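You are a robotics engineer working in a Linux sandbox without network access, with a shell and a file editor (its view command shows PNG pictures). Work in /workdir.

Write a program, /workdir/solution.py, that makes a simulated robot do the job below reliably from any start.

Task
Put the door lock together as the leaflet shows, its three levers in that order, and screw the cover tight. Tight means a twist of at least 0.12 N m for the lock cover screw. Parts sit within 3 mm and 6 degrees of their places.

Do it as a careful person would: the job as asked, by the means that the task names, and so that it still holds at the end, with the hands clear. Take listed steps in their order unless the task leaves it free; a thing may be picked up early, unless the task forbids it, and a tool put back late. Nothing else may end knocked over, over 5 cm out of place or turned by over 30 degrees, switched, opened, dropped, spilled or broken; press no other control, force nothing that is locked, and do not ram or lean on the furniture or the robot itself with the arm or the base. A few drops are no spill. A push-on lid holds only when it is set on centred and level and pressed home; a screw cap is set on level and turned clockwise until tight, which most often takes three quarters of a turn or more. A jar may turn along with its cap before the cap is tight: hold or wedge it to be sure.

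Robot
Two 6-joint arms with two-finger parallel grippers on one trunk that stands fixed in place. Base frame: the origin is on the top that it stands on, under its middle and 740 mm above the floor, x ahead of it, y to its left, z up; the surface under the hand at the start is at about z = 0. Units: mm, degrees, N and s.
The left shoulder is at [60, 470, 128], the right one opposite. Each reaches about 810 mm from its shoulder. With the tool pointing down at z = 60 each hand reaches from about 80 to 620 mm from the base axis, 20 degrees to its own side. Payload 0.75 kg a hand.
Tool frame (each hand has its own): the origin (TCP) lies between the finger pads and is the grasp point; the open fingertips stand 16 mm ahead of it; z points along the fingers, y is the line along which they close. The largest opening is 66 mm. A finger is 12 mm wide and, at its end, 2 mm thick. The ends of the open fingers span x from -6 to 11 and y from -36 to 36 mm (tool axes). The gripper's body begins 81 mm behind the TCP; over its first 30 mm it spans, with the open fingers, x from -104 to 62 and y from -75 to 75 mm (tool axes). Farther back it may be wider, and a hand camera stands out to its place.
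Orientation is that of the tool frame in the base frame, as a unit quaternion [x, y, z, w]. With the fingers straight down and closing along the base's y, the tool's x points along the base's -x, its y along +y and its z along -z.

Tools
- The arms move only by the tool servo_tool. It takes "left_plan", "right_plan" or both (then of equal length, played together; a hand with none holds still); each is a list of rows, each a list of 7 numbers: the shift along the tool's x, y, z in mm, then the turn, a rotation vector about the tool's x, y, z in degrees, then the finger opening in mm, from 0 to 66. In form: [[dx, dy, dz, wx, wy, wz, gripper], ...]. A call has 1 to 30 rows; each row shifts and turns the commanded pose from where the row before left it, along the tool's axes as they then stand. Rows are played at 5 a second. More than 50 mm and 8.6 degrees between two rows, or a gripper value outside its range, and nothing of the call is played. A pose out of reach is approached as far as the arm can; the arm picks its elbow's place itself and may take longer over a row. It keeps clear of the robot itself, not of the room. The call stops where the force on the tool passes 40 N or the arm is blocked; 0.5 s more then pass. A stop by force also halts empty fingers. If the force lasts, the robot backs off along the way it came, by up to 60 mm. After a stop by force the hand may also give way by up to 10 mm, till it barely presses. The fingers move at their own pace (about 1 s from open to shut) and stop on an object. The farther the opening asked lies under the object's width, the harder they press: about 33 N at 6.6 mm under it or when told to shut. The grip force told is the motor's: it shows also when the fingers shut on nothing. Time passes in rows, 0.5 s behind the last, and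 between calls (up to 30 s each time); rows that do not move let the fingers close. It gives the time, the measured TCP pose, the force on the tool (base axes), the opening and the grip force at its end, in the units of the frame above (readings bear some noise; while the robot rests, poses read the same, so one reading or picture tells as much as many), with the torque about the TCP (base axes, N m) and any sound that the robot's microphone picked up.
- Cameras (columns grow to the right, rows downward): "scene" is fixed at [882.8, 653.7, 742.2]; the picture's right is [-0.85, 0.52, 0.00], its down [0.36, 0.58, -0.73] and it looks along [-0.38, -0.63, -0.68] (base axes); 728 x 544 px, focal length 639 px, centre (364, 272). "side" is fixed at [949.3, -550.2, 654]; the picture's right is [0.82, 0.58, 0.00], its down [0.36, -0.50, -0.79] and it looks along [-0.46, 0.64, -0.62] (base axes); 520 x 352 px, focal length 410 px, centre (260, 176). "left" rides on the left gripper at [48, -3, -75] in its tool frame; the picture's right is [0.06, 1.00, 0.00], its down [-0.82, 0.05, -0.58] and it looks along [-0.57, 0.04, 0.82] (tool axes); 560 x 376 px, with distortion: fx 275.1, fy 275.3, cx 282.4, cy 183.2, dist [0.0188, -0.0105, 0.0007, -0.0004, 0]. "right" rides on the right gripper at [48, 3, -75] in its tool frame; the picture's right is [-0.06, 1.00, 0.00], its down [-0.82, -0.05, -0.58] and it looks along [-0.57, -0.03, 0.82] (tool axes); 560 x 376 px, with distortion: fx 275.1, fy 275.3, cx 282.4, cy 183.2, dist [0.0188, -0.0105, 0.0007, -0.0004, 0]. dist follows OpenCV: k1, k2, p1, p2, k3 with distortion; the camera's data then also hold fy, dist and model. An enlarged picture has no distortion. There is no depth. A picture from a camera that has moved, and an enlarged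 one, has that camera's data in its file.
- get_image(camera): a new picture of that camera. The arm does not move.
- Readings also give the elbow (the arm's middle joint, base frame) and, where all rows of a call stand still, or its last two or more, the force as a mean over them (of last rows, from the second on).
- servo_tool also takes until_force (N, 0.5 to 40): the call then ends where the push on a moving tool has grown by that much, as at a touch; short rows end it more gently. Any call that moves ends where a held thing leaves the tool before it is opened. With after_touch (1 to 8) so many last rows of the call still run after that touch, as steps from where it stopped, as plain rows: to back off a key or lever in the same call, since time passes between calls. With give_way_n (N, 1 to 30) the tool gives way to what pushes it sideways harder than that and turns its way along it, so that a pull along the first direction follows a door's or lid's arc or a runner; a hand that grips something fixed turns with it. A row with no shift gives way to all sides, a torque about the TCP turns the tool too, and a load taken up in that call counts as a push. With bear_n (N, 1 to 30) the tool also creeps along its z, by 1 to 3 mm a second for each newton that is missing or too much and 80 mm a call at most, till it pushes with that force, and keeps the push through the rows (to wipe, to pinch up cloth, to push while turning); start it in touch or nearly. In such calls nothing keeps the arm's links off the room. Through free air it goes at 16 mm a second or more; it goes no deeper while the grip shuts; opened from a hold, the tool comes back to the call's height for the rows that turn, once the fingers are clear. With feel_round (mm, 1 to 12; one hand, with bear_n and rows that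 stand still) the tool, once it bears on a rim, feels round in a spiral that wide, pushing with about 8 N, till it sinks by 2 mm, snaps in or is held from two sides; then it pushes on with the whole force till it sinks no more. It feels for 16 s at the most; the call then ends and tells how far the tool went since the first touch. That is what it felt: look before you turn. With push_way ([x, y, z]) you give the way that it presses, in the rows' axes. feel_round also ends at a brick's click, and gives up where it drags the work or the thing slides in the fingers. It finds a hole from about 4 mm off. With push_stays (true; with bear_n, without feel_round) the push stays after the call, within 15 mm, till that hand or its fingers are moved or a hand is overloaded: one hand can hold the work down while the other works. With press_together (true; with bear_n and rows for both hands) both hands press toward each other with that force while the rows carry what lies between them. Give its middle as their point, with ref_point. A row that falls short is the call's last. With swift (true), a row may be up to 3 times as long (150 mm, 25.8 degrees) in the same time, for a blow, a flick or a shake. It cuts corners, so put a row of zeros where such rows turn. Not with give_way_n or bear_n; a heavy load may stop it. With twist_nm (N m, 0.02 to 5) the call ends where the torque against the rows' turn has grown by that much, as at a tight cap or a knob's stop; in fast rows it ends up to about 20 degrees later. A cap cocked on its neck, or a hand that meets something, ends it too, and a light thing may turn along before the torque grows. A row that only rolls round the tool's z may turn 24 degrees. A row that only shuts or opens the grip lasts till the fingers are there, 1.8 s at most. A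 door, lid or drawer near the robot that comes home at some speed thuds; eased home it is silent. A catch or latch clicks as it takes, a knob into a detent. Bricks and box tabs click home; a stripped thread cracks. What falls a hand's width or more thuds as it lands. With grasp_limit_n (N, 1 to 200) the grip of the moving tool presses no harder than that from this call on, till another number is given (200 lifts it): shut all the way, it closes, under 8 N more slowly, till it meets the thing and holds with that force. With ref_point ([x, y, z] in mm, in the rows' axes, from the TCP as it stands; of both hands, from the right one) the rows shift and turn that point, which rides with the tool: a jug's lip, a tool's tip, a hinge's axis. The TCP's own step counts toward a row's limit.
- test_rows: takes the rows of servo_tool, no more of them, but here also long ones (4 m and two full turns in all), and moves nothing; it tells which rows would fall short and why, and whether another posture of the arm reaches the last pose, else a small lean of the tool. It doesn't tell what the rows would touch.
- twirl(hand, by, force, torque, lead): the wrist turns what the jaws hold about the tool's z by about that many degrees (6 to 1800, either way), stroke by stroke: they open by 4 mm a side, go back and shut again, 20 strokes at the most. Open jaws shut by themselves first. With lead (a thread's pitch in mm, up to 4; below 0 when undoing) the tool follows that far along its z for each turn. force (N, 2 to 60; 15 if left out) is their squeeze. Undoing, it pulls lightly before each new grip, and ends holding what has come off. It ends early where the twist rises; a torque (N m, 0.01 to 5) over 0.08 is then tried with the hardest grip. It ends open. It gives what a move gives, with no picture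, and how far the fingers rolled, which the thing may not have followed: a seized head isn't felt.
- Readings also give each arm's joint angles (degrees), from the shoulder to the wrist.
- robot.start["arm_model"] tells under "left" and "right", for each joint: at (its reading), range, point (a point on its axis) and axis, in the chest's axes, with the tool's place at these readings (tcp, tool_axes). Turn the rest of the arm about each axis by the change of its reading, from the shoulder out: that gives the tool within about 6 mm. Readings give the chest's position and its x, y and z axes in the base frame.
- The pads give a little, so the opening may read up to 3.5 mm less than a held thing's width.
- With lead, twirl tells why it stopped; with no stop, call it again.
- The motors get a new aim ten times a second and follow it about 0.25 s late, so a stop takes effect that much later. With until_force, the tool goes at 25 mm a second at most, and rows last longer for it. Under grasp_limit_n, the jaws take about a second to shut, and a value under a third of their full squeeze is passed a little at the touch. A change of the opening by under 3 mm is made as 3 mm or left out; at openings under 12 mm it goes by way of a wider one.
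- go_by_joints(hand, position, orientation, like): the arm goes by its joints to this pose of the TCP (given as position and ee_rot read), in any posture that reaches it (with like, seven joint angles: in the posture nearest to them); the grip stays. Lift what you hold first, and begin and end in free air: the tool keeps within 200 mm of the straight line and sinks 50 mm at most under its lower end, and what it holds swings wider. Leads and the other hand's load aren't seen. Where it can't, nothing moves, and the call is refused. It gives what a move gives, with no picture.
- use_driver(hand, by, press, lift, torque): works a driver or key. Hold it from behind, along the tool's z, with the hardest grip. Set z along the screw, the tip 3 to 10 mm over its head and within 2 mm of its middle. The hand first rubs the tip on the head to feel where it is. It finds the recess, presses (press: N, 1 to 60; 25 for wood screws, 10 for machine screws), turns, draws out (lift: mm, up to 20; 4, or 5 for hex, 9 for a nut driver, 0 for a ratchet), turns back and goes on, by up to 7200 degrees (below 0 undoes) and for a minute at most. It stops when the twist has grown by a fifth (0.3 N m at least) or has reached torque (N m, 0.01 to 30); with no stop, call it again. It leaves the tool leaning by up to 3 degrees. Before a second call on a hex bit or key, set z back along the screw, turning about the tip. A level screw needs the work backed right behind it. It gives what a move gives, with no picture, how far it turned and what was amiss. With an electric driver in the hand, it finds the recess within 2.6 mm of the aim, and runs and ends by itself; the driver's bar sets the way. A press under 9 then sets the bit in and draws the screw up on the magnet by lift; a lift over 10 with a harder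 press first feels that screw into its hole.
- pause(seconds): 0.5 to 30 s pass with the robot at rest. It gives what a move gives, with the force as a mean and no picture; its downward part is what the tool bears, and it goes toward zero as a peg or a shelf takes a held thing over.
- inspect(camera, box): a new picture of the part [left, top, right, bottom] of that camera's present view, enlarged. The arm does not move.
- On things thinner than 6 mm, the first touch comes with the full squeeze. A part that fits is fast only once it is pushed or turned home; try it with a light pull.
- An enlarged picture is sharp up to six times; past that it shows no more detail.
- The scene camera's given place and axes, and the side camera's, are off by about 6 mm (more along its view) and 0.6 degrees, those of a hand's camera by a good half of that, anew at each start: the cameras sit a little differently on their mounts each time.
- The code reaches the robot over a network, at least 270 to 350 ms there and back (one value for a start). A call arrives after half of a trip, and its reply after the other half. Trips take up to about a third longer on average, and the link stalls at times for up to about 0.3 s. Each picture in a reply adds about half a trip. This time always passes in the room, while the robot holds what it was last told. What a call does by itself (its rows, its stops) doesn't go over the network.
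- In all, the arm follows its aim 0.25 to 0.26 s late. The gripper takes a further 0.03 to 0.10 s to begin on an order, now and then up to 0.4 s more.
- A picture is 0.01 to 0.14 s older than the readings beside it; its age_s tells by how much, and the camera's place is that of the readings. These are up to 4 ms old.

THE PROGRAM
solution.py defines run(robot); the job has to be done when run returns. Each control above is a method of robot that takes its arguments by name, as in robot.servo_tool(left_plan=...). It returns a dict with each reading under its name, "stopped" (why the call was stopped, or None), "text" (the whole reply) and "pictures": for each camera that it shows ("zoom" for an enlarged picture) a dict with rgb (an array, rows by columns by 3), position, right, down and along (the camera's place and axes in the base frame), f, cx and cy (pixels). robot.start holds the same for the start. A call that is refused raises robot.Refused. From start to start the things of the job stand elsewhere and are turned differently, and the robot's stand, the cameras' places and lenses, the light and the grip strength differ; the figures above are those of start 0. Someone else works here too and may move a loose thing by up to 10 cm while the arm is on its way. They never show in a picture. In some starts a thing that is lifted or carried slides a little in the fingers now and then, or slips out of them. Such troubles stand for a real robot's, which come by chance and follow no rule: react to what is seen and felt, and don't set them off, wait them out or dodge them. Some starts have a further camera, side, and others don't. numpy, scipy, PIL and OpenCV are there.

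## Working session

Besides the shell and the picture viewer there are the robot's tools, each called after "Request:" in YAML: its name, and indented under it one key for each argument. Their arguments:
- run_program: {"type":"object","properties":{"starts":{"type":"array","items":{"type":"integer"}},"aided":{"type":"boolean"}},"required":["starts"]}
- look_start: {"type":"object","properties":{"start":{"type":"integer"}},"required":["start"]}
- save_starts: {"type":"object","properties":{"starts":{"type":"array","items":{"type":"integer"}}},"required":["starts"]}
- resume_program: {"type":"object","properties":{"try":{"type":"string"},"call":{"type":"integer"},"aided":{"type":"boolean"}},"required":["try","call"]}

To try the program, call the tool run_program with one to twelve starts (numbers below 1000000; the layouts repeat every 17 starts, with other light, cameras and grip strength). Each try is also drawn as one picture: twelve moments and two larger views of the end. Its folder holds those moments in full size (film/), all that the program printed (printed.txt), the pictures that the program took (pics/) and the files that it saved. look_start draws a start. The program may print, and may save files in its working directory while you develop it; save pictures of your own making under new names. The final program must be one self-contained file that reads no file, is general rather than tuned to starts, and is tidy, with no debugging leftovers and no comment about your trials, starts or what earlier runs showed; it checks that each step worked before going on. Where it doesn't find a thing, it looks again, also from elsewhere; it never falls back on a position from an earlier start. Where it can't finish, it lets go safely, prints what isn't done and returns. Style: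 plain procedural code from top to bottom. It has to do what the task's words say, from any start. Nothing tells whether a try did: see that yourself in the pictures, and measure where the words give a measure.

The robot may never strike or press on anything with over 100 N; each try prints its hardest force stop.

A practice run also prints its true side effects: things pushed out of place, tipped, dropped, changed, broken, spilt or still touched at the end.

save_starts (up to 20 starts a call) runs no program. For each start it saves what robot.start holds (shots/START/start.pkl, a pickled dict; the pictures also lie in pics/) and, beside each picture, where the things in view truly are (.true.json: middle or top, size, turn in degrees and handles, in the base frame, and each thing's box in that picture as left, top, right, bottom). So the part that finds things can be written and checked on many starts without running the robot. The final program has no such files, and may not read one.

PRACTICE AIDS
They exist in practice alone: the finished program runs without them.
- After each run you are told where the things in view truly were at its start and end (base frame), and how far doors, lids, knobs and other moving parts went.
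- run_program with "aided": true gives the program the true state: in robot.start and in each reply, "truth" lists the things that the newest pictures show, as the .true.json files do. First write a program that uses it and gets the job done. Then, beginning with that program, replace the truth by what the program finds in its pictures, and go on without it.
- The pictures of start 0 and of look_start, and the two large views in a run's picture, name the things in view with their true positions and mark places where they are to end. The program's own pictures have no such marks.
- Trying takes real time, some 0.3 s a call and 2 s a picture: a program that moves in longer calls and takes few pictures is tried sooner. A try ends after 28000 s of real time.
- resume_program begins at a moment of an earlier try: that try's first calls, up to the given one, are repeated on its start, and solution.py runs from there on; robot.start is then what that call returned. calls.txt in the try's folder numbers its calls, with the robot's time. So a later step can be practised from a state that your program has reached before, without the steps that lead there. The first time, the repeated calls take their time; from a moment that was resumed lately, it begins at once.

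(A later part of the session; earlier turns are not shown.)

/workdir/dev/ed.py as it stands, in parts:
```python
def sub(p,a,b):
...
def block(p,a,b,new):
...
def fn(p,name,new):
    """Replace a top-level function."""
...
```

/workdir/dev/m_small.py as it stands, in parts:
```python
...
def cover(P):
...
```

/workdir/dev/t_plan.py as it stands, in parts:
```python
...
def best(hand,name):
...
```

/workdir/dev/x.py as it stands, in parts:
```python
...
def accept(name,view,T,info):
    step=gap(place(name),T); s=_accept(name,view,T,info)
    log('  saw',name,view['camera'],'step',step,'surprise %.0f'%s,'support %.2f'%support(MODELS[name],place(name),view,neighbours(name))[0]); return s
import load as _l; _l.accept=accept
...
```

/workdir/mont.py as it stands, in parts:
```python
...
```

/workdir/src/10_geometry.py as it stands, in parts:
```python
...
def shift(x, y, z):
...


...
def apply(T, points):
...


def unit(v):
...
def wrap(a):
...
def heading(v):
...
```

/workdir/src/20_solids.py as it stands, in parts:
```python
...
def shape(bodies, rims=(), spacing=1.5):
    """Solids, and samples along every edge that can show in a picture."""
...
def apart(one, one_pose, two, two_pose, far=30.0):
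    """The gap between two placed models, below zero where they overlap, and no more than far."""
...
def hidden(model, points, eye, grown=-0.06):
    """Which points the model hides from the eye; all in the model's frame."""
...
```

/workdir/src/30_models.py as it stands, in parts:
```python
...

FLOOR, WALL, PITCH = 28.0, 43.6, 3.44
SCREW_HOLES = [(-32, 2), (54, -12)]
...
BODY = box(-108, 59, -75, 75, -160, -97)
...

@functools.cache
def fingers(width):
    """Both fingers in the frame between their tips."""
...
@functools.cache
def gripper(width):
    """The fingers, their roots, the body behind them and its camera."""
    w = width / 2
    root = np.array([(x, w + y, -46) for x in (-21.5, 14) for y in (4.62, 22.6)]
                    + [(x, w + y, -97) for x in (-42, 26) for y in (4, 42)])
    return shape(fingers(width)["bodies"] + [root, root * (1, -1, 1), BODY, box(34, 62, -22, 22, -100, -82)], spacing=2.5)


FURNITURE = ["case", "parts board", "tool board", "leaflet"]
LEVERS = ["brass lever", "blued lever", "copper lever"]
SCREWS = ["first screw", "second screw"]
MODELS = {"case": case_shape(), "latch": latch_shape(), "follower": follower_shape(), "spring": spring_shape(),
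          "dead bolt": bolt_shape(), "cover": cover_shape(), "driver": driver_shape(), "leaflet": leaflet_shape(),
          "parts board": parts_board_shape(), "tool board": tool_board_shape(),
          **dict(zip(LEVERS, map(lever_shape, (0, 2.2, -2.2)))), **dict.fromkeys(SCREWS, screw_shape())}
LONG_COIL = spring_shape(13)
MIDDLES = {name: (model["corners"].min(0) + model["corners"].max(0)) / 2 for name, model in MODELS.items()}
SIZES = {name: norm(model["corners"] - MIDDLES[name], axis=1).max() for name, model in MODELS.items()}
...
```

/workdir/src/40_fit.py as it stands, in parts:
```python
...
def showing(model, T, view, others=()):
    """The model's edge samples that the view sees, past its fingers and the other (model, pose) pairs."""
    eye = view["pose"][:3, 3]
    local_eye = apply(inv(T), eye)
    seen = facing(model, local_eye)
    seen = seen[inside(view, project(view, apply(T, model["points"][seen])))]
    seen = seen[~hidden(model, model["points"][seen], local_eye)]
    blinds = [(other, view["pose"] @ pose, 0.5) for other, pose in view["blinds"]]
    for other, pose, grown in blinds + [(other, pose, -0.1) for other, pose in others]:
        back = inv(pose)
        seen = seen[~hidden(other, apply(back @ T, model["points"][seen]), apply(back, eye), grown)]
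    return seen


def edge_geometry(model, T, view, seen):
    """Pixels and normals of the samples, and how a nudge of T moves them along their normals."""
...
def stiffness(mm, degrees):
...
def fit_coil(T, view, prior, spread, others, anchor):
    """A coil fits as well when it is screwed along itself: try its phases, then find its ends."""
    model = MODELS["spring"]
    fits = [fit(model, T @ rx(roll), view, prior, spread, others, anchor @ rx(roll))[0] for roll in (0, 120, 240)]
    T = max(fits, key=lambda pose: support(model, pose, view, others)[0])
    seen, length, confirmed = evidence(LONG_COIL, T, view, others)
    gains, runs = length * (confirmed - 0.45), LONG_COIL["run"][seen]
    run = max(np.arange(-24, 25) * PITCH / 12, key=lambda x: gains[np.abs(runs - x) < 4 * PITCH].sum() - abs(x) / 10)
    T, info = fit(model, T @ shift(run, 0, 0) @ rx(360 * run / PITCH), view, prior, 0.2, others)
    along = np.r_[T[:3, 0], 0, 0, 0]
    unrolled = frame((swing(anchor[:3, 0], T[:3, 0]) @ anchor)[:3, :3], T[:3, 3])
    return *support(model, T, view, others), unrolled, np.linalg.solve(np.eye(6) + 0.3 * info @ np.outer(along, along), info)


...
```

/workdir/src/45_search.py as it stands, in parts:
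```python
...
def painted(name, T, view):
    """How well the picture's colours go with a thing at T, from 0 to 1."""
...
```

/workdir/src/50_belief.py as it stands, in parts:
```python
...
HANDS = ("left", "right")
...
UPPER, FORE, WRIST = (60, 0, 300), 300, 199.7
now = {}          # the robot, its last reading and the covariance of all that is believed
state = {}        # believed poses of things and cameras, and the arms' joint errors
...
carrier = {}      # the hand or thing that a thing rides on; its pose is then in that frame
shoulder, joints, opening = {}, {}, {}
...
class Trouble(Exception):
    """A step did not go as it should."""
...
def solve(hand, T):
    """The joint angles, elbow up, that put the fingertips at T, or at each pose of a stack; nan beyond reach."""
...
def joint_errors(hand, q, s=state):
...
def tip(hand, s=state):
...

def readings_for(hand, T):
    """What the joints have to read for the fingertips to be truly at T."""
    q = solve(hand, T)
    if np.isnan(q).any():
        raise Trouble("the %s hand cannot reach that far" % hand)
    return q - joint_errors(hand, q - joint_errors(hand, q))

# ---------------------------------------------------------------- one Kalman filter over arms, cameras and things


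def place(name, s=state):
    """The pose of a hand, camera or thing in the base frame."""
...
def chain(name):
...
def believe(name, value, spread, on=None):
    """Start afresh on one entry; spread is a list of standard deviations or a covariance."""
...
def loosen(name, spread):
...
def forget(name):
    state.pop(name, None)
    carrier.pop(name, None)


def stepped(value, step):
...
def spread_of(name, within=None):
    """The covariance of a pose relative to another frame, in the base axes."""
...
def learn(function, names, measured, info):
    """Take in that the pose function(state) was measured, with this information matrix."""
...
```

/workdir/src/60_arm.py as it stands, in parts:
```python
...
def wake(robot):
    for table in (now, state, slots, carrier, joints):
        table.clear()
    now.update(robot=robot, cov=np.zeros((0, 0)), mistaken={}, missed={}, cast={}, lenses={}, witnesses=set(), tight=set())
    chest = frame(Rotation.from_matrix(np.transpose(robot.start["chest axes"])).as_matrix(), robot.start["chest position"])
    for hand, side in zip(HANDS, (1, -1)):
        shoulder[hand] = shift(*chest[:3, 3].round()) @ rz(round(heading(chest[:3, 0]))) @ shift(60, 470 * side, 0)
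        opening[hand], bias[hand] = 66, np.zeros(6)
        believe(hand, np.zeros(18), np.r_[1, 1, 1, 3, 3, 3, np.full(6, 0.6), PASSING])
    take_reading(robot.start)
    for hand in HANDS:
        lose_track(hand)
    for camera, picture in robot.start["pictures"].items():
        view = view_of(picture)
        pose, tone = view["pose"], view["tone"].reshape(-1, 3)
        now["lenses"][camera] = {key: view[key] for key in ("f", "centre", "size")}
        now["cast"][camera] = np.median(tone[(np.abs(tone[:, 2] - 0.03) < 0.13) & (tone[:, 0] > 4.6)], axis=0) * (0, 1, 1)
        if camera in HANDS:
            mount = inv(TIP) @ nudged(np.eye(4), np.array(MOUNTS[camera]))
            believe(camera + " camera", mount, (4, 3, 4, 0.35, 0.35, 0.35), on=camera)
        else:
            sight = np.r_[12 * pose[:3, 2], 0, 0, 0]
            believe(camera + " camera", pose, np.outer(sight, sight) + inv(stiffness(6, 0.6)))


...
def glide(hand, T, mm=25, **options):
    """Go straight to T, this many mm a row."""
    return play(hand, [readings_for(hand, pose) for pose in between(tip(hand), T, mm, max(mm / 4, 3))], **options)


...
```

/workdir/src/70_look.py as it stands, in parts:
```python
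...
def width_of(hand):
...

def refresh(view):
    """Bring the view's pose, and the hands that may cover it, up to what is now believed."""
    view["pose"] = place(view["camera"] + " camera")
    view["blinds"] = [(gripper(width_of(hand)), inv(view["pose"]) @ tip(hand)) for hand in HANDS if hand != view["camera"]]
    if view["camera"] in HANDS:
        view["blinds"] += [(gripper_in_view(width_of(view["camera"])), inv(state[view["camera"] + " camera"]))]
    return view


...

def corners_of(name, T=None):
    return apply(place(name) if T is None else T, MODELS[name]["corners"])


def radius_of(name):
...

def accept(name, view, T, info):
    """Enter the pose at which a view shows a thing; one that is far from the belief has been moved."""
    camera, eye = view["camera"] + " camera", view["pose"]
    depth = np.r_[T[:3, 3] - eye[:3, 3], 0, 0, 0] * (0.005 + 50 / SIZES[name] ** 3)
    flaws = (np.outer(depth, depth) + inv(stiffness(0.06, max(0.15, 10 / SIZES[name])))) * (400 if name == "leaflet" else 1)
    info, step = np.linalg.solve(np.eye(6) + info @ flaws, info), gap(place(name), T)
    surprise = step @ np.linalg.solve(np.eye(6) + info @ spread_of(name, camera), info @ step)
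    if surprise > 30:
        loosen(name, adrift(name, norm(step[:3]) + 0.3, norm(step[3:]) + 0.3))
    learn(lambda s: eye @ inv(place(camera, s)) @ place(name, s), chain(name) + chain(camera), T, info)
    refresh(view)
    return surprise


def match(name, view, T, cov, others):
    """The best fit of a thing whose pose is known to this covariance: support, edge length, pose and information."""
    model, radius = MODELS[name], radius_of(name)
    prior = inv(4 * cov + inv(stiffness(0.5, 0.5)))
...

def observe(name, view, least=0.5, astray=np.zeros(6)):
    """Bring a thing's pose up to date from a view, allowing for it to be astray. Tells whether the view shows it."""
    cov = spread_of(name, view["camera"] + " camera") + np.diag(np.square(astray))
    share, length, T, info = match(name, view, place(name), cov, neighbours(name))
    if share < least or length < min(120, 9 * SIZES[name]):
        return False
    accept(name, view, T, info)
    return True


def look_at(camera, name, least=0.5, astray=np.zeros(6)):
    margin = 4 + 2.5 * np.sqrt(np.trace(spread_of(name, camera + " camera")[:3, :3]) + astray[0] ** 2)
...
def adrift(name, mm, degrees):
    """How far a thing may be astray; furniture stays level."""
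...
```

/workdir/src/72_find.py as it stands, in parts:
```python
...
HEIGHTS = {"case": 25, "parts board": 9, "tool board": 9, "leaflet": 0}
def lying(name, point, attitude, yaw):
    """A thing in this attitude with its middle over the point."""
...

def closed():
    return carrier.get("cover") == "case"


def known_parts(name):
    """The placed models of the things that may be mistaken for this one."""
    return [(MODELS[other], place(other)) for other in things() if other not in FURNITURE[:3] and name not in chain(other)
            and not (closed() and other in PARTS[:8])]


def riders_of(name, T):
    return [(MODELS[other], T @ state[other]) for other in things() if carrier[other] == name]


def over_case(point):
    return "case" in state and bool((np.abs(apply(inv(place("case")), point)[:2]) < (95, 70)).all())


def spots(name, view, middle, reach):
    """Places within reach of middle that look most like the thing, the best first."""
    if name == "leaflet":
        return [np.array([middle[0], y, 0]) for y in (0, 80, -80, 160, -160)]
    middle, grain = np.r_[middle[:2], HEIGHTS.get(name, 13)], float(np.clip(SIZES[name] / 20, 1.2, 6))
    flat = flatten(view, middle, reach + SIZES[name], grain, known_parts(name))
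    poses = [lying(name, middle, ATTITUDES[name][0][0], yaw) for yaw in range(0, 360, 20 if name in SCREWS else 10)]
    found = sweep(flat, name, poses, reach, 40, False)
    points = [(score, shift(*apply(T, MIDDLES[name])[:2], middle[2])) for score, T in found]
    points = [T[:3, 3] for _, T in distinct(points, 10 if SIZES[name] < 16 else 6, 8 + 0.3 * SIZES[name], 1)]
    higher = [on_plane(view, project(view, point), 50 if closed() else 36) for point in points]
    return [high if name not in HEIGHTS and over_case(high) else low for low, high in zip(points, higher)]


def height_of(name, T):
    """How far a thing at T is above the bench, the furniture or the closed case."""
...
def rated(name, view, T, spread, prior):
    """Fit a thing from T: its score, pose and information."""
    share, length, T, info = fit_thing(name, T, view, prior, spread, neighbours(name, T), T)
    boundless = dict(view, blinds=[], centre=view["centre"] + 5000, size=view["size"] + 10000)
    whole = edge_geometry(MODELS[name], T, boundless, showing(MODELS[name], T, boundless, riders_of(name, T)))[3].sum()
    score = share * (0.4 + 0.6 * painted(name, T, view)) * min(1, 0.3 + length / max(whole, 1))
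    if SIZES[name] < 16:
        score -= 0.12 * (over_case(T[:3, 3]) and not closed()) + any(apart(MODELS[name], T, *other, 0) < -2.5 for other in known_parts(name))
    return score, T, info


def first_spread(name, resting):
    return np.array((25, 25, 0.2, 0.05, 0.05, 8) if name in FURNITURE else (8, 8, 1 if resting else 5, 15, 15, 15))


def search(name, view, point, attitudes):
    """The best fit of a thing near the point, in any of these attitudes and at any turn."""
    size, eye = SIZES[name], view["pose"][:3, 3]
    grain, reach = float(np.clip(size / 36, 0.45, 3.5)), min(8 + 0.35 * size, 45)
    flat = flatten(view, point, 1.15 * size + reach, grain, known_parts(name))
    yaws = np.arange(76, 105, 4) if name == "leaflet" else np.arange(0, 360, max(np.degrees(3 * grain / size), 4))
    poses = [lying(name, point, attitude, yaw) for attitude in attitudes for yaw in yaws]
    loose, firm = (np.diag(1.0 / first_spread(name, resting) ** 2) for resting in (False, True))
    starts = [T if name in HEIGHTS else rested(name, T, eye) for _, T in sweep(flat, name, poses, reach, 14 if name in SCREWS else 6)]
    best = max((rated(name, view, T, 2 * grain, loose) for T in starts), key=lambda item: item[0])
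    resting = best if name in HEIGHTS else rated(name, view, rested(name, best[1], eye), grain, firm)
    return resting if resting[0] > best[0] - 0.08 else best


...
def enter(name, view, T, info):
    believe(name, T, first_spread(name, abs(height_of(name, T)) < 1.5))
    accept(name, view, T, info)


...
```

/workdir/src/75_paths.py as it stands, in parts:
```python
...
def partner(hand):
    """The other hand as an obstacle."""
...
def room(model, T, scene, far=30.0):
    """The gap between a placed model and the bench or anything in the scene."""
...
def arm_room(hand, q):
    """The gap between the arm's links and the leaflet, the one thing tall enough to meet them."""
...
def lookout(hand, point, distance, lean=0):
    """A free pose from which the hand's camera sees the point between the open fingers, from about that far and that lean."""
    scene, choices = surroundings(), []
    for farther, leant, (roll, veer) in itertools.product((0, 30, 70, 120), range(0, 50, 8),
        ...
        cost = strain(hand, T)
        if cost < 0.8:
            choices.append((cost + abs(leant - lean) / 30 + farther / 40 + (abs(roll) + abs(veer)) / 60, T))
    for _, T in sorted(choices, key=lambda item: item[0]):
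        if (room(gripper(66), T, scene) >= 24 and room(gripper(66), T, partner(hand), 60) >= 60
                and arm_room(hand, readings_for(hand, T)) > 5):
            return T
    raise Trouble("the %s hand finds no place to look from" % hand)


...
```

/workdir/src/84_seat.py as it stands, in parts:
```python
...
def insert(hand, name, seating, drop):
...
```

```bash
cd /workdir && cat dev/sum.sh dev/w.sh dev/load.py dev/ed.py | head -120; for s in 0 1 2 3 4 5 6 13; do echo "== $s"; awk '/sink/{n++} /at seat/{if(n){printf "%s:%d ", $4, n; n=0}} /REVIEW/{printf "[%s %s] ", $4,$5}' runs/028_start$s/log.txt | cut -c1-900; echo; done
```

```text
#!/bin/bash
# sum.sh run : one line per step, with troubles
for d in /workdir/runs/$1*; do echo "## $(basename $d)"; grep -E '====|!! (fit_part|fit_screw|recover|survey|check_inside|drive|bring_in)|GAVE|CRASH|LOCATE|PUT DOWN|REVIEW.*False|DRAGGED|DRIVE' $d/log.txt | awk '!(/!!/ && $1==p){print} {p=(/!!/?$1:"")}' | sed -e 's/np.float64//g; s/  */ /g; s/\.0\([],]\)/\1/g; s/fitting the //; s/==== /=/; s/ real [0-9]*$//; s/^ *//; s/^\([0-9]*\)\.[0-9]/\1/' | cut -c1-${2:-70} | tr '\n' '|'; echo; done
#!/bin/bash
# w.sh run t0 t1 [drop-pattern] [width]: compact log between two times
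awk -v a=$2 -v b=$3 '$1+0>=a && $1+0<=b' /workdir/runs/$1/log.txt | grep -v -E "search|saw |settle True|CHECK|${4:-zzzz}" | sed -e 's/np.float64//g; s/np.int64//g; s/  */ /g; s/\[ /[/g; s/ \]/]/g; s/\(\.[0-9]\)[0-9]*/\1/g; s/\.0\([], ]\)/\1/g; s/observe //; s/^ //; s/^\([0-9]*\)\.[0-9]/\1/' | cut -c1-${5:-130}
"""Development only: runs the source pieces in one namespace."""
import glob,sys
sys.path.insert(0,'/workdir/dev'); sys.path.insert(0,'/workdir')
for _f in sorted(glob.glob('/workdir/src/*.py')): exec(compile(open(_f).read(),_f,'exec'))
from PIL import Image
from mont import mont
import rec
np.set_printoptions(precision=2,suppress=True,linewidth=170)
def draw(view,items,k=1,others=(),im=None,crop=None):
    im=cv2.resize(view['rgb'],None,fx=k,fy=k,interpolation=cv2.INTER_CUBIC) if im is None else im
    allp=[]
    for n,(m,T) in enumerate(items):
        s=showing(m,T,view,others); px=(project(view,apply(T,m['points'][s]))+.5)*k-.5; allp.append(px)
        for p in px: cv2.circle(im,(int(p[0]*16),int(p[1]*16)),10,[(255,0,0),(0,255,0),(0,255,255),(255,0,255)][n%4],-1,cv2.LINE_AA,4)
    if crop and len(np.vstack(allp)):
        p=np.vstack(allp); c=(p.min(0)+p.max(0))/2; s=max((p.max(0)-p.min(0))*[1,1.33])/2+crop
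        im=cv2.getRectSubPix(im,(int(2*s),int(1.5*s)),tuple(map(float,c)))
    return im
def ortho(view,T,z,xr,yr,k,grid=10):
    xs=np.arange(xr[0],xr[1],1/k); ys=np.arange(yr[1],yr[0],-1/k); X,Y=np.meshgrid(xs,ys)
    px=project(view,apply(T,np.stack([X,Y,0*X+z],-1))).astype(np.float32)
    im=cv2.remap(view['rgb'],px[...,0],px[...,1],cv2.INTER_CUBIC)
    im=(255*(im/255.)**.7).astype(np.uint8)
    for x in np.arange(np.ceil(xr[0]/grid)*grid,xr[1],grid):
        cv2.putText(im,'%d'%x,(int((x-xr[0])*k)-8,12),0,.4,(255,0,0),1)
        for y in np.arange(np.ceil(yr[0]/grid)*grid,yr[1],grid):
            cv2.drawMarker(im,(int(round((x-xr[0])*k)),int(round((yr[1]-y)*k))),(255,0,0),0,5,1)
    for y in np.arange(np.ceil(yr[0]/grid)*grid,yr[1],grid): cv2.putText(im,'%d'%y,(0,int((yr[1]-y)*k)+4),0,.4,(255,0,0),1)
    return im
def truth_pose(t): return shift(t['centre'][0],t['centre'][1],0)@rz(t['yaw'])
def sub(p,a,b):
    p='/workdir/'+p; s=open(p).read(); assert s.count(a)==1,(p,a,s.count(a)); open(p,'w').write(s.replace(a,b))
def block(p,a,b,new):
    p='/workdir/'+p; s=open(p).read(); i=s.index(a); j=s.index(b,i+1) if b else len(s); open(p,'w').write(s[:i]+new+s[j:])
def fn(p,name,new):
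    """Replace a top-level function."""
    import re
    p='/workdir/'+p; s=open(p).read(); i=s.index('def %s('%name); m=re.search(r'\n\n\n+(?=\S)',s[i:]); j=i+m.start() if m else len(s)
    if new.strip(): open(p,'w').write(s[:i]+new.strip('\n')+(s[j:] if m else '\n'))
    else: open(p,'w').write(s[:i]+(s[i+m.end():] if m else ''))
== 0
latch:4 [True [] follower:2 [True [] spring:4 [True [-0.42] dead:7 [bolt True] brass:4 [lever True] blued:3 [lever True] 

== 1
latch:6 [True [] follower:3 [True [-0.39] spring:5 [False [] spring:4 [False [] spring:3 [True [-1.01] dead:13 [bolt True] brass:7 [lever True] blued:3 [lever True] copper:6 [lever True] follower:1 [True [] 

== 2
latch:6 latch:13 latch:13 latch:11 latch:12 latch:13 latch:11 latch:12 latch:12 latch:12 latch:10 latch:10 latch:12 latch:15 latch:11 latch:5 [True [-0.24] follower:2 [True [] spring:5 [True [-0.71] dead:6 [bolt True] brass:6 [lever True] blued:3 [lever True] copper:4 [lever True] cover:8 cover:7 cover:7 cover:7 cover:7 cover:12 cover:7 cover:8 cover:13 cover:11 cover:11 cover:7 cover:14 cover:9 cover:8 cover:8 cover:7 cover:6 [True [] first:2 [screw True] [screw True] second:8 [screw True] driver:9 [True [] 

== 3
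latch:5 [True [-0.12] follower:3 [True [-0.02] spring:6 [True [] dead:6 [bolt True] brass:6 [lever True] blued:7 [lever True] copper:7 [lever True] follower:13 follower:3 [True [-0.08] cover:10 cover:4 [True [-0.94] first:2 [screw True] [screw True] second:3 [screw True] [screw True] driver:15 [True [-0.72] 

== 4
latch:7 [True [] 

== 5
latch:7 [True [-0.59] follower:2 [True [-0.36] spring:4 [True [] dead:15 [bolt True] brass:3 [lever True] blued:6 [lever True] copper:12 copper:11 [lever True] cover:3 [True [] 

== 6
latch:8 [True [-0.06] follower:3 [True [-0.21] spring:4 [True [] 

== 13
latch:13 latch:12 [True [] follower:2 [True [-0.08] spring:5 [True [] dead:6 [bolt True] brass:4 [lever True] blued:5 [lever True] copper:5 [lever True] cover:3 [True [] first:8 first:8 first:8 first:8 first:8 cover:9 [True [] first:8 first:8 first:8 first:7 first:8 cover:8 cover:15 cover:8 cover:8 cover:7 cover:7 cover:7 cover:8 cover:7 cover:7 cover:7 cover:7 cover:10 cover:8 cover:7 cover:7 cover:7 cover:7 cover:7 cover:7 cover:7 cover:7 cover:12 
```

```bash
cd /workdir && grep -n -E "====|!!|REVIEW|PUT|DRAG" runs/028_start2/log.txt | head -24 | cut -c1-150; grep -E "sink latch|at seat latch" runs/028_start2/log.txt | head -60 | sed -e 's/np.float64//g; s/  */ /g' | cut -c1-170
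```

```text
1:   0.0 ==== 0 finding the parts real 0
100:  98.1 ==== 1 fitting the latch real 163
104: 112.5 DRAG right case [454.14  37.28 -11.08] -> [374.14 -34.72   0.92] 8
126: 147.1 DRAGGED [373.08 -36.16   0.81]
253: 294.8 !! bring_in the latch does not go down into its seat
254: 294.8 !! fit_part the latch does not go down into its seat
256: 298.1 PUT DOWN latch [ 424.83 -441.29    1.32 -105.      0.  ]
393: 464.4 !! bring_in the latch does not go down into its seat
394: 464.4 !! fit_part the latch does not go down into its seat
396: 467.8 PUT DOWN latch [ 424.83 -441.29    0.5  -105.      0.  ]
531: 627.2 !! bring_in the latch does not go down into its seat
532: 627.2 !! fit_part the latch does not go down into its seat
534: 630.5 PUT DOWN latch [ 417.5  -435.67    0.52   30.      0.  ]
585: 720.0 REVIEW latch True [-0.24 -0.51 -0.23 -1.67 -0.18  0.18]
586: 720.0 ==== 2 fitting the follower real 996
621: 758.4 REVIEW follower True [ 0.21 -0.29  0.03  0.41 -0.05 -0.16]
622: 758.4 ==== 3 fitting the spring real 1035
628: 764.0 !! bring_in the right hand finds no grip on the spring
629: 764.0 !! fit_part the right hand finds no grip on the spring
692: 856.0 REVIEW spring True [-0.71  0.86  1.57  1.48 -0.12  0.08]
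693: 856.0 ==== 4 fitting the dead bolt real 1166
733: 899.9 REVIEW dead bolt True [-0.83  0.4   1.18 -0.39  0.78  0.03]
734: 899.9 ==== 5 fitting the brass lever real 1216
773: 957.8 REVIEW brass lever True [0.19 0.02 0.37 0.17 0.52 1.14]
 171.1 at seat latch [ 0.21 -2.56 31.85 -1.48 -1.37 0.3 ] ('TRUE', [-0.7, -2.4, 32.2], 'tilt', 2)
 173.8 at seat latch [-1.84 0.85 20.2 -0.07 -0.41 -0.29] ('TRUE', [-2.6, 0.6, 20.2], 'tilt', 2)
 183.3 sink latch [ 0.36 -0.09 13.08 0.06 -0.08 -0.18] F [ 1.4 2.2 -1.8] ('TRUE', [-0.6, 0.6, 13.2], 'tilt', 2)
 184.5 sink latch [-0.4 0.29 9.42 0.3 0.14 0.28] F [-0.1 0.1 -0.1] ('TRUE', [-0.6, 0.6, 9.2], 'tilt', 2)
 185.8 sink latch [ 0.15 -0.14 5.21 0.18 0.03 0.03] F [1. 0. 0.7] ('TRUE', [-0.6, 0.6, 5.2], 'tilt', 2)
 187.0 sink latch [ 0.06 -0.19 1.71 0.29 0.02 -0.09] F [0.4 0.6 0.2] ('TRUE', [-0.6, -0.4, 1.2], 'tilt', 2)
 188.2 sink latch [ 0.49 -0.93 0.7 -0.05 -0.09 0.02] F [-2.4 -5.3 -1.1] ('TRUE', [0.4, -0.4, 0.2], 'tilt', 2)
 189.4 sink latch [ 0.91 0.05 0.5 0.18 -0.09 -0.1 ] F [-2.5 -5.3 -1.2] ('TRUE', [0.4, 0.6, 0.2], 'tilt', 2)
 189.4 at seat latch [ 1.55 0.21 1.49 0.11 -0.78 -0.01] ('TRUE', [0.4, 0.6, 0.2], 'tilt', 2)
 192.3 at seat latch [ 0.61 -0.04 19.25 -0.01 0.02 0.06] ('TRUE', [-0.6, -0.4, 17.2], 'tilt', 2)
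 203.1 sink latch [ 1.02 0.49 14.63 0.1 -0.22 0.04] F [ 3.6 5.3 -1.4] ('TRUE', [0.4, 0.6, 13.2], 'tilt', 2)
 204.3 sink latch [ 0.09 0.12 10.84 0.1 -0.1 0.03] F [ 0.8 -0.2 -0.3] ('TRUE', [-0.6, 0.6, 9.2], 'tilt', 2)
 205.5 sink latch [ 0.16 0.09 7.86 -0.01 0.01 0.03] F [-1.4 -4.2 0.4] ('TRUE', [-1.6, 0.6, 6.2], 'tilt', 2)
 206.7 sink latch [ 0.37 0.17 5.56 0.22 0.01 -0.1 ] F [0.2 0.1 0.2] ('TRUE', [-0.6, 0.6, 4.2], 'tilt', 2)
 207.9 sink latch [ 1.02 0.12 3.25 0.1 -0.1 -0.1 ] F [ 0.6 -0.4 -0.4] ('TRUE', [-0.6, 0.6, 1.2], 'tilt', 2)
 209.1 sink latch [ 0.86 -0.09 1.63 0.1 -0.22 0.12] F [-0.9 0.6 2.8] ('TRUE', [-0.6, 0.6, 0.2], 'tilt', 2)
 210.3 sink latch [ 0.24 -0.17 1.68 0.11 0.12 0.13] F [-2. -3.9 0.3] ('TRUE', [-0.6, -0.4, 0.2], 'tilt', 1)
 211.5 sink latch [ 0.24 -0.17 1.68 0.11 0.12 0.13] F [-0.6 -3. 4.1] ('TRUE', [-0.6, -0.4, 0.2], 'tilt', 1)
 212.7 sink latch [ 0.28 -0.07 1.46 0.11 0. 0.12] F [1.1 1.2 6.7] ('TRUE', [-0.6, 0.6, 0.2], 'tilt', 0)
 213.9 sink latch [ 0.53 0.22 1.35 0.1 -0.11 0.12] F [ 0.6 -0.2 9.4] ('TRUE', [-0.6, 0.6, 0.2], 'tilt', 0)
 215.2 sink latch [ 0.57 0.36 1.23 0.21 -0.22 -0. ] F [ 1.4 -0.9 7.5] ('TRUE', [-0.6, 0.6, 0.2], 'tilt', 0)
 216.4 sink latch [ 0.57 0.36 1.23 0.21 -0.22 -0. ] F [2.1 2.2 9.7] ('TRUE', [-0.6, 0.6, 0.2], 'tilt', 0)
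 217.6 sink latch [ 0.57 0.36 1.23 0.21 -0.22 -0.12] F [2.4 1.9 8.1] ('TRUE', [-0.6, 0.6, 0.2], 'tilt', 0)
 217.6 at seat latch [ 0.81 0.43 1.64 0.17 -1.14 -0.06] ('TRUE', [-0.6, 0.6, 0.2], 'tilt', 0)
 220.5 at seat latch [-1.28 -0.59 21.26 0.17 0.13 0.29] ('TRUE', [-2.6, -0.4, 19.2], 'tilt', 1)
 230.0 sink latch [-0.75 -1.08 11.77 0.16 0.13 -0.08] F [1.6 0.7 0.6] ('TRUE', [-2.6, -1.4, 9.2], 'tilt', 1)
 231.2 sink latch [ 0.29 0.22 9.92 0.27 -0.22 0.02] F [-1.9 -4.3 -0.6] ('TRUE', [-1.6, 0.6, 8.2], 'tilt', 1)
 232.4 sink latch [ 0.49 0.55 9.82 0.39 -0.23 0.25] F [-0.6 -0.8 1.1] ('TRUE', [-1.6, 0.6, 8.2], 'tilt', 1)
 233.6 sink latch [ 0.51 -0.82 5.25 0.38 0.01 -0.1 ] F [2.4 0.8 0.3] ('TRUE', [-1.6, -0.4, 3.2], 'tilt', 2)
 234.8 sink latch [ 0.52 -0.59 3.15 0.15 0.01 -0.1 ] F [-2.5 -4.5 -0.8] ('TRUE', [-1.6, -0.4, 1.2], 'tilt', 1)
 236.0 sink latch [ 0.95 0.06 1.61 0.37 -0.34 -0.12] F [2.6 3. 9. ] ('TRUE', [-0.6, 0.6, 0.2], 'tilt', 0)
 237.2 sink latch [ 0.61 -0.37 1.62 0.26 -0.23 -0. ] F [-2.7 -3.6 0.3] ('TRUE', [-1.6, -0.4, 0.2], 'tilt', 0)
 238.4 sink latch [0.64 0.16 1.76 0.04 0.01 0.02] F [-2.6 -6.6 1.2] ('TRUE', [-1.6, 0.6, 0.2], 'tilt', 0)
 239.7 sink latch [ 0.68 0.37 1.54 0.38 -0.11 0. ] F [2.4 1.5 9.9] ('TRUE', [-1.6, 0.6, 0.2], 'tilt', 0)
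 240.8 sink latch [ 0.68 0.37 1.54 0.38 -0.11 -0.11] F [ 0.7 -0.5 8.9] ('TRUE', [-1.6, 0.6, 0.2], 'tilt', 0)
 242.1 sink latch [ 0.72 0.4 1.52 0.49 -0.23 -0.12] F [ 1.4 2.6 10.9] ('TRUE', [-1.6, 0.6, 0.2], 'tilt', 0)
 243.3 sink latch [ 0.73 0.44 1.52 0.6 -0.23 -0.12] F [ 2.1 1.4 11.8] ('TRUE', [-1.6, 0.6, 0.2], 'tilt', 0)
 244.7 sink latch [ 0.66 0.37 1.5 0.72 -0.34 -0.13] F [ 2.5 2.7 10. ] ('TRUE', [-1.6, 0.6, 0.2], 'tilt', 0)
 244.7 at seat latch [ 0.98 0.4 1.85 0.62 -0.96 -0.07] ('TRUE', [-1.6, 0.6, 0.2], 'tilt', 0)
 247.5 at seat latch [ 0.49 -0.02 21.04 0.25 0.43 0.14] ('TRUE', [-0.6, -0.4, 19.2], 'tilt', 1)
 255.9 sink latch [-0.38 0.12 16.01 0.01 0.09 0.01] F [-0.7 0.4 0.3] ('TRUE', [-1.6, 0.6, 14.2], 'tilt', 1)
 257.1 sink latch [-0.54 -0.14 12.89 0.12 -0.03 -0.01] F [0.2 0.5 0.8] ('TRUE', [-1.6, -0.4, 10.2], 'tilt', 1)
 258.3 sink latch [ 1.01 0.36 7.48 0.24 -0.16 0.32] F [ 0.9 1.3 -0.3] ('TRUE', [-0.6, 0.6, 5.2], 'tilt', 1)
 259.6 sink latch [ 1.08 -0.73 2.25 0.22 -0.38 -0.05] F [-0.7 -0.5 -0.1] ('TRUE', [-0.6, -0.4, 0.2], 'tilt', 1)
 260.8 sink latch [ 1.05 -0.44 1.97 -0.12 -0.26 -0.03] F [-3.6 -5.7 1.5] ('TRUE', [-0.6, -0.4, 0.2], 'tilt', 1)
 262.0 sink latch [ 0.92 0.14 1.69 0.12 -0.15 0.19] F [ 0.4 -1. 10.4] ('TRUE', [-0.6, 0.6, 0.2], 'tilt', 0)
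 263.2 sink latch [ 0.96 0.17 1.67 0.23 -0.27 0.18] F [ 0.5 -1.7 9.6] ('TRUE', [-0.6, 0.6, 0.2], 'tilt', 0)
 264.4 sink latch [ 0.96 0.17 1.67 0.23 -0.27 0.07] F [ 1.7 0.6 11.3] ('TRUE', [-0.6, 0.6, 0.2], 'tilt', 0)
 265.6 sink latch [ 0.96 0.21 1.67 0.34 -0.27 0.07] F [ 1.2 -0.5 11.8] ('TRUE', [-0.6, 0.6, 0.2], 'tilt', 0)
 266.9 sink latch [ 1. 0.24 1.65 0.46 -0.39 0.06] F [ 2. 0.6 11.9] ('TRUE', [-0.6, 0.6, 0.2], 'tilt', 0)
 268.1 sink latch [ 1. 0.24 1.65 0.46 -0.39 0.06] F [ 1.9 -0.7 8.7] ('TRUE', [-0.6, 0.6, 0.2], 'tilt', 0)
 268.1 at seat latch [ 1.37 0.43 2. 0.39 -0.84 -0.02] ('TRUE', [-0.6, 0.6, 0.2], 'tilt', 0)
 270.8 at seat latch [ 0.91 -0.74 16.94 -0.1 0.35 -0.45] ('TRUE', [-0.6, -1.4, 14.2], 'tilt', 1)
 281.6 sink latch [ 0.54 -0.56 12.41 -0.1 -0.01 -0.01] F [-1. -1.1 0.6] ('TRUE', [-1.6, -0.4, 10.2], 'tilt', 1)
 282.8 sink latch [-0.04 0.12 9.31 0.13 -0.02 0.2 ] F [-0.1 -1.2 3.8] ('TRUE', [-1.6, -0.4, 7.2], 'tilt', 1)
 284.0 sink latch [ 1.37 -0.18 4.77 0.24 -0.37 0.17] F [ 0.1 -0.5 0.9] ('TRUE', [-0.6, -0.4, 2.2], 'tilt', 2)
 285.2 sink latch [ 1.3 -0.23 3. 0.01 -0.13 -0.16] F [-1.8 -7.7 0.3] ('TRUE', [-0.6, -0.4, 0.2], 'tilt', 1)
 286.4 sink latch [ 1.26 0.4 1.88 0.12 -0.24 -0.17] F [ 1.6 -0.6 10.5] ('TRUE', [-0.6, 0.6, 0.2], 'tilt', 0)
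 287.6 sink latch [ 1.26 0.44 1.88 0.23 -0.25 -0.17] F [1.3 0. 9.2] ('TRUE', [-0.6, 0.6, 0.2], 'tilt', 0)
 288.8 sink latch [ 1.26 0.44 1.88 0.23 -0.25 -0.17] F [ 1.5 0.9 10. ] ('TRUE', [-0.6, 0.6, 0.2], 'tilt', 0)
```

```bash
cd /workdir && cp -r src src_028 && cat > /tmp/e1.py <<'EOF'
import sys; sys.path.insert(0,'/workdir/dev')
from ed import *
# --- models
sub('src/30_models.py','FLOOR, WALL, PITCH = 28.0, 43.6, 3.44','FLOOR, WALL, PITCH = 28.0, 43.6, 3.385')
fn('src/30_models.py','gripper','''
def gripper(width):
    """The fingers, their roots, the space that the body behind them may take, and its camera."""
    w = width / 2
    root = np.array([(x, w + y, -46) for x in (-21.5, 14) for y in (4.62, 22.6)]
                    + [(x, w + y, -97) for x in (-42, 26) for y in (4, 42)])
    return shape(fingers(width)["bodies"] + [root, root * (1, -1, 1), BODY, box(34, 62, -22, 22, -100, -82)], spacing=2.5)


@functools.cache
def silhouette(width, own):
    """What a hand hides from its own camera, or from another."""
    body = [] if own else [box(-45, 30, -75, 75, -160, -97), box(-108, 62, -20, 20, -160, -90)]
    return dict(shape(gripper(width)["bodies"][:4] + body, spacing=20), margin=0.5)
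''')
# --- fit
sub('src/40_fit.py','''    blinds = [(other, view["pose"] @ pose, 0.5) for other, pose in view["blinds"]]
    for other, pose, grown in blinds + [(other, pose, -0.1) for other, pose in others]:
        back = inv(pose)
        seen = seen[~hidden(other, apply(back @ T, model["points"][seen]), apply(back, eye), grown)]''',
'''    for other, pose in [(other, view["pose"] @ pose) for other, pose in view["blinds"]] + list(others):
        back = inv(pose)
        seen = seen[~hidden(other, apply(back @ T, model["points"][seen]), apply(back, eye), other.get("margin", -0.1))]''')
sub('src/40_fit.py','.sum() - abs(x) / 10)','.sum() - 4 * abs(x))')
# --- belief
fn('src/50_belief.py','readings_for','''
def readings_for(hand, T):
    """What the joints have to read for the fingertips to be truly at T, or nearly so at the end of their reach."""
    inward = unit(shoulder[hand][:3, 3] - apply(T, (0, 0, -WRIST)))
    for mm in range(0, 30, 3):
        q = solve(hand, shift(*inward * mm) @ T)
        if q[2] > 20:
            return q - joint_errors(hand, q - joint_errors(hand, q))
    raise Trouble("the %s hand cannot reach that far" % hand)
''')
sub('src/50_belief.py','''    carrier.pop(name, None)
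''','''    carrier.pop(name, None)
    now["home"].discard(name)
''')
sub('src/60_arm.py','''    now.update(robot=robot, cov=np.zeros((0, 0)), mistaken={}, missed={}, cast={}, lenses={}, witnesses=set(), tight=set())
''','''    now.update(robot=robot, cov=np.zeros((0, 0)), cast={}, lenses={}, witnesses=set(),
               missed={}, mistaken={}, fumbles={}, home=set(), tight=set())
''')
# --- look
fn('src/70_look.py','refresh','''
def refresh(view):
    """Bring the view's pose, and the hands that may cover it, up to what is now believed."""
    view["pose"] = place(view["camera"] + " camera")
    view["blinds"] = [(silhouette(width_of(hand), hand == view["camera"]), inv(view["pose"]) @ tip(hand)) for hand in HANDS]
    return view
''')
block('src/70_look.py','@functools.cache\ndef gripper_in_view','def corners_of','')
fn('src/70_look.py','neighbours','''
def closed():
    return "cover" in now["home"]


def whole(name):
    """What has moved when this thing is not where it was."""
    return "case" if name == "cover" and closed() else name


def over(name, point):
    """Whether a point is over the plate of a board, the case or the cover."""
    return name in state and bool((np.abs(apply(inv(place(name)), point)[:2]) < MODELS[name]["boxes"][0][1][:2]).all())


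def lift_of(name):
    """How far a thing's lowest corner is above the bench, a board or the closed case."""
    point, plates = apply(place(name), MIDDLES[name]), FURNITURE[:3] + ["cover"] * closed()
    tops = [place(plate)[2, 3] + MODELS[plate]["boxes"][0][1][2] for plate in plates if over(plate, point)]
    return corners_of(name)[:, 2].min() - max(tops, default=0)


def neighbours(name, T=None):
    """The other things close enough to hide some of this one, were it at T with all that rides on it."""
    T = place(name) if T is None else T
    poses = {other: T @ state[other] if carrier[other] == name else place(other)
             for other in things() if other not in (name, "leaflet") and not (closed() and other in PARTS[:7])}
    return [(dict(MODELS[other], margin=0.5) if carrier[other] in HANDS else MODELS[other], pose)
            for other, pose in poses.items() if norm(pose[:2, 3] - T[:2, 3]) < radius_of(name) + radius_of(other) + 30]
''')
fn('src/70_look.py','accept','''
def accept(name, view, T, info):
    """Enter the pose at which a view shows a thing; one that is far from the belief has been moved."""
    camera, eye = view["camera"] + " camera", view["pose"]
    depth = np.r_[T[:3, 3] - eye[:3, 3], 0, 0, 0] * (0.004 + 0.25 / SIZES[name])
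    flaws = (np.outer(depth, depth) + inv(stiffness(0.06, max(0.15, 10 / SIZES[name])))) * (400 if name == "leaflet" else 1)
    info, step = np.linalg.solve(np.eye(6) + info @ flaws, info), gap(place(name), T)
    surprise = step @ np.linalg.solve(np.eye(6) + info @ spread_of(name, camera), info @ step)
    if surprise > 30:
        loosen(whole(name), adrift(whole(name), norm(step[:3]) + 0.3, norm(step[3:]) + 0.3))
    learn(lambda s: eye @ inv(place(camera, s)) @ place(name, s), chain(name) + chain(camera), T, info)
    # A small thing's distance is hard to see, but a loose one rests on what is under it.
    if SIZES[name] < 20 and view["camera"] in HANDS and carrier[name] is None and abs(lift_of(name)) < 3:
        learn(lambda s: s[name], [name], shift(0, 0, -lift_of(name)) @ state[name], np.diag([0, 0, 3, 0, 0, 0]))
    refresh(view)
    return surprise
''')
fn('src/70_look.py','observe','''
def observe(name, view, least=0.5, astray=np.zeros(6)):
    """Bring a thing's pose up to date from a view, allowing for it to be astray. Tells whether the view shows it."""
    name = "cover" if name == "case" and closed() and view["camera"] in HANDS else name
    cov = spread_of(name, view["camera"] + " camera") + np.diag(np.square(astray))
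    share, length, T, info = match(name, view, place(name), cov, neighbours(name))
    if share < least or length < min(120, 5 * SIZES[name]):
        return False
    accept(name, view, T, info)
    return True
''')
# --- find
fn('src/72_find.py','closed','')
fn('src/72_find.py','over_case','')
sub('src/72_find.py','name not in HEIGHTS and over_case(high)','name not in HEIGHTS and over("case", high)')
sub('src/72_find.py','''        score -= 0.12 * (over_case(T[:3, 3]) and not closed()) + any(apart(MODELS[name], T, *other, 0) < -2.5 for other in known_parts(name))
''','''        score -= 0.12 * (over("case", T[:3, 3]) and not closed())
        score -= any(apart(MODELS[name], T, *other, 0) < -2.5 for other in known_parts(name))
''')
sub('src/72_find.py','''    whole = edge_geometry(MODELS[name], T, boundless, showing(MODELS[name], T, boundless, riders_of(name, T)))[3].sum()
    score = share * (0.4 + 0.6 * painted(name, T, view)) * min(1, 0.3 + length / max(whole, 1))''',
'''    full = edge_geometry(MODELS[name], T, boundless, showing(MODELS[name], T, boundless, riders_of(name, T)))[3].sum()
    score = share * (0.4 + 0.6 * painted(name, T, view)) * min(1, 0.3 + length / max(full, 1))''')
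sub('src/72_find.py','''    poses = [lying(name, point, attitude, yaw) for attitude in attitudes for yaw in yaws]
''','''    if name == "case" and closed():
        yaws = yaws[np.abs(wrap(yaws - heading(place(name)[:3, 0]))) < 80]
    poses = [lying(name, point, attitude, yaw) for attitude in attitudes for yaw in yaws]
''')
sub('src/72_find.py','return resting if resting[0] > best[0] - 0.08 else best','return resting if resting[0] > best[0] - 0.08 or height_of(name, best[1]) < -2 else best')
sub('src/72_find.py','believe(name, T, first_spread(name, abs(height_of(name, T)) < 1.5))','believe(name, T, first_spread(name, False))')
sub('src/72_find.py','(8, 8, 1 if resting else 5, 15, 15, 15)','(8, 8, 1 if resting else 4, 15, 15, 15)')
# --- paths
sub('src/75_paths.py','''    for _, T in sorted(choices, key=lambda item: item[0]):
        if (room(gripper(66), T, scene) >= 24 and room(gripper(66), T, partner(hand), 60) >= 60
                and arm_room(hand, readings_for(hand, T)) > 5):
            return T''','''    for _, T in sorted(choices, key=lambda item: item[0]):
        if (room(gripper(66), T, scene) >= 24 and room(gripper(66), T, partner(hand), 60) >= 60
                and arm_room(hand, readings_for(hand, T)) > 5):
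            return T''')
EOF
python /tmp/e1.py && grep -n "over_case\|gripper_in_view" src/*.py dev/x.py
```

```text
(no output)
```

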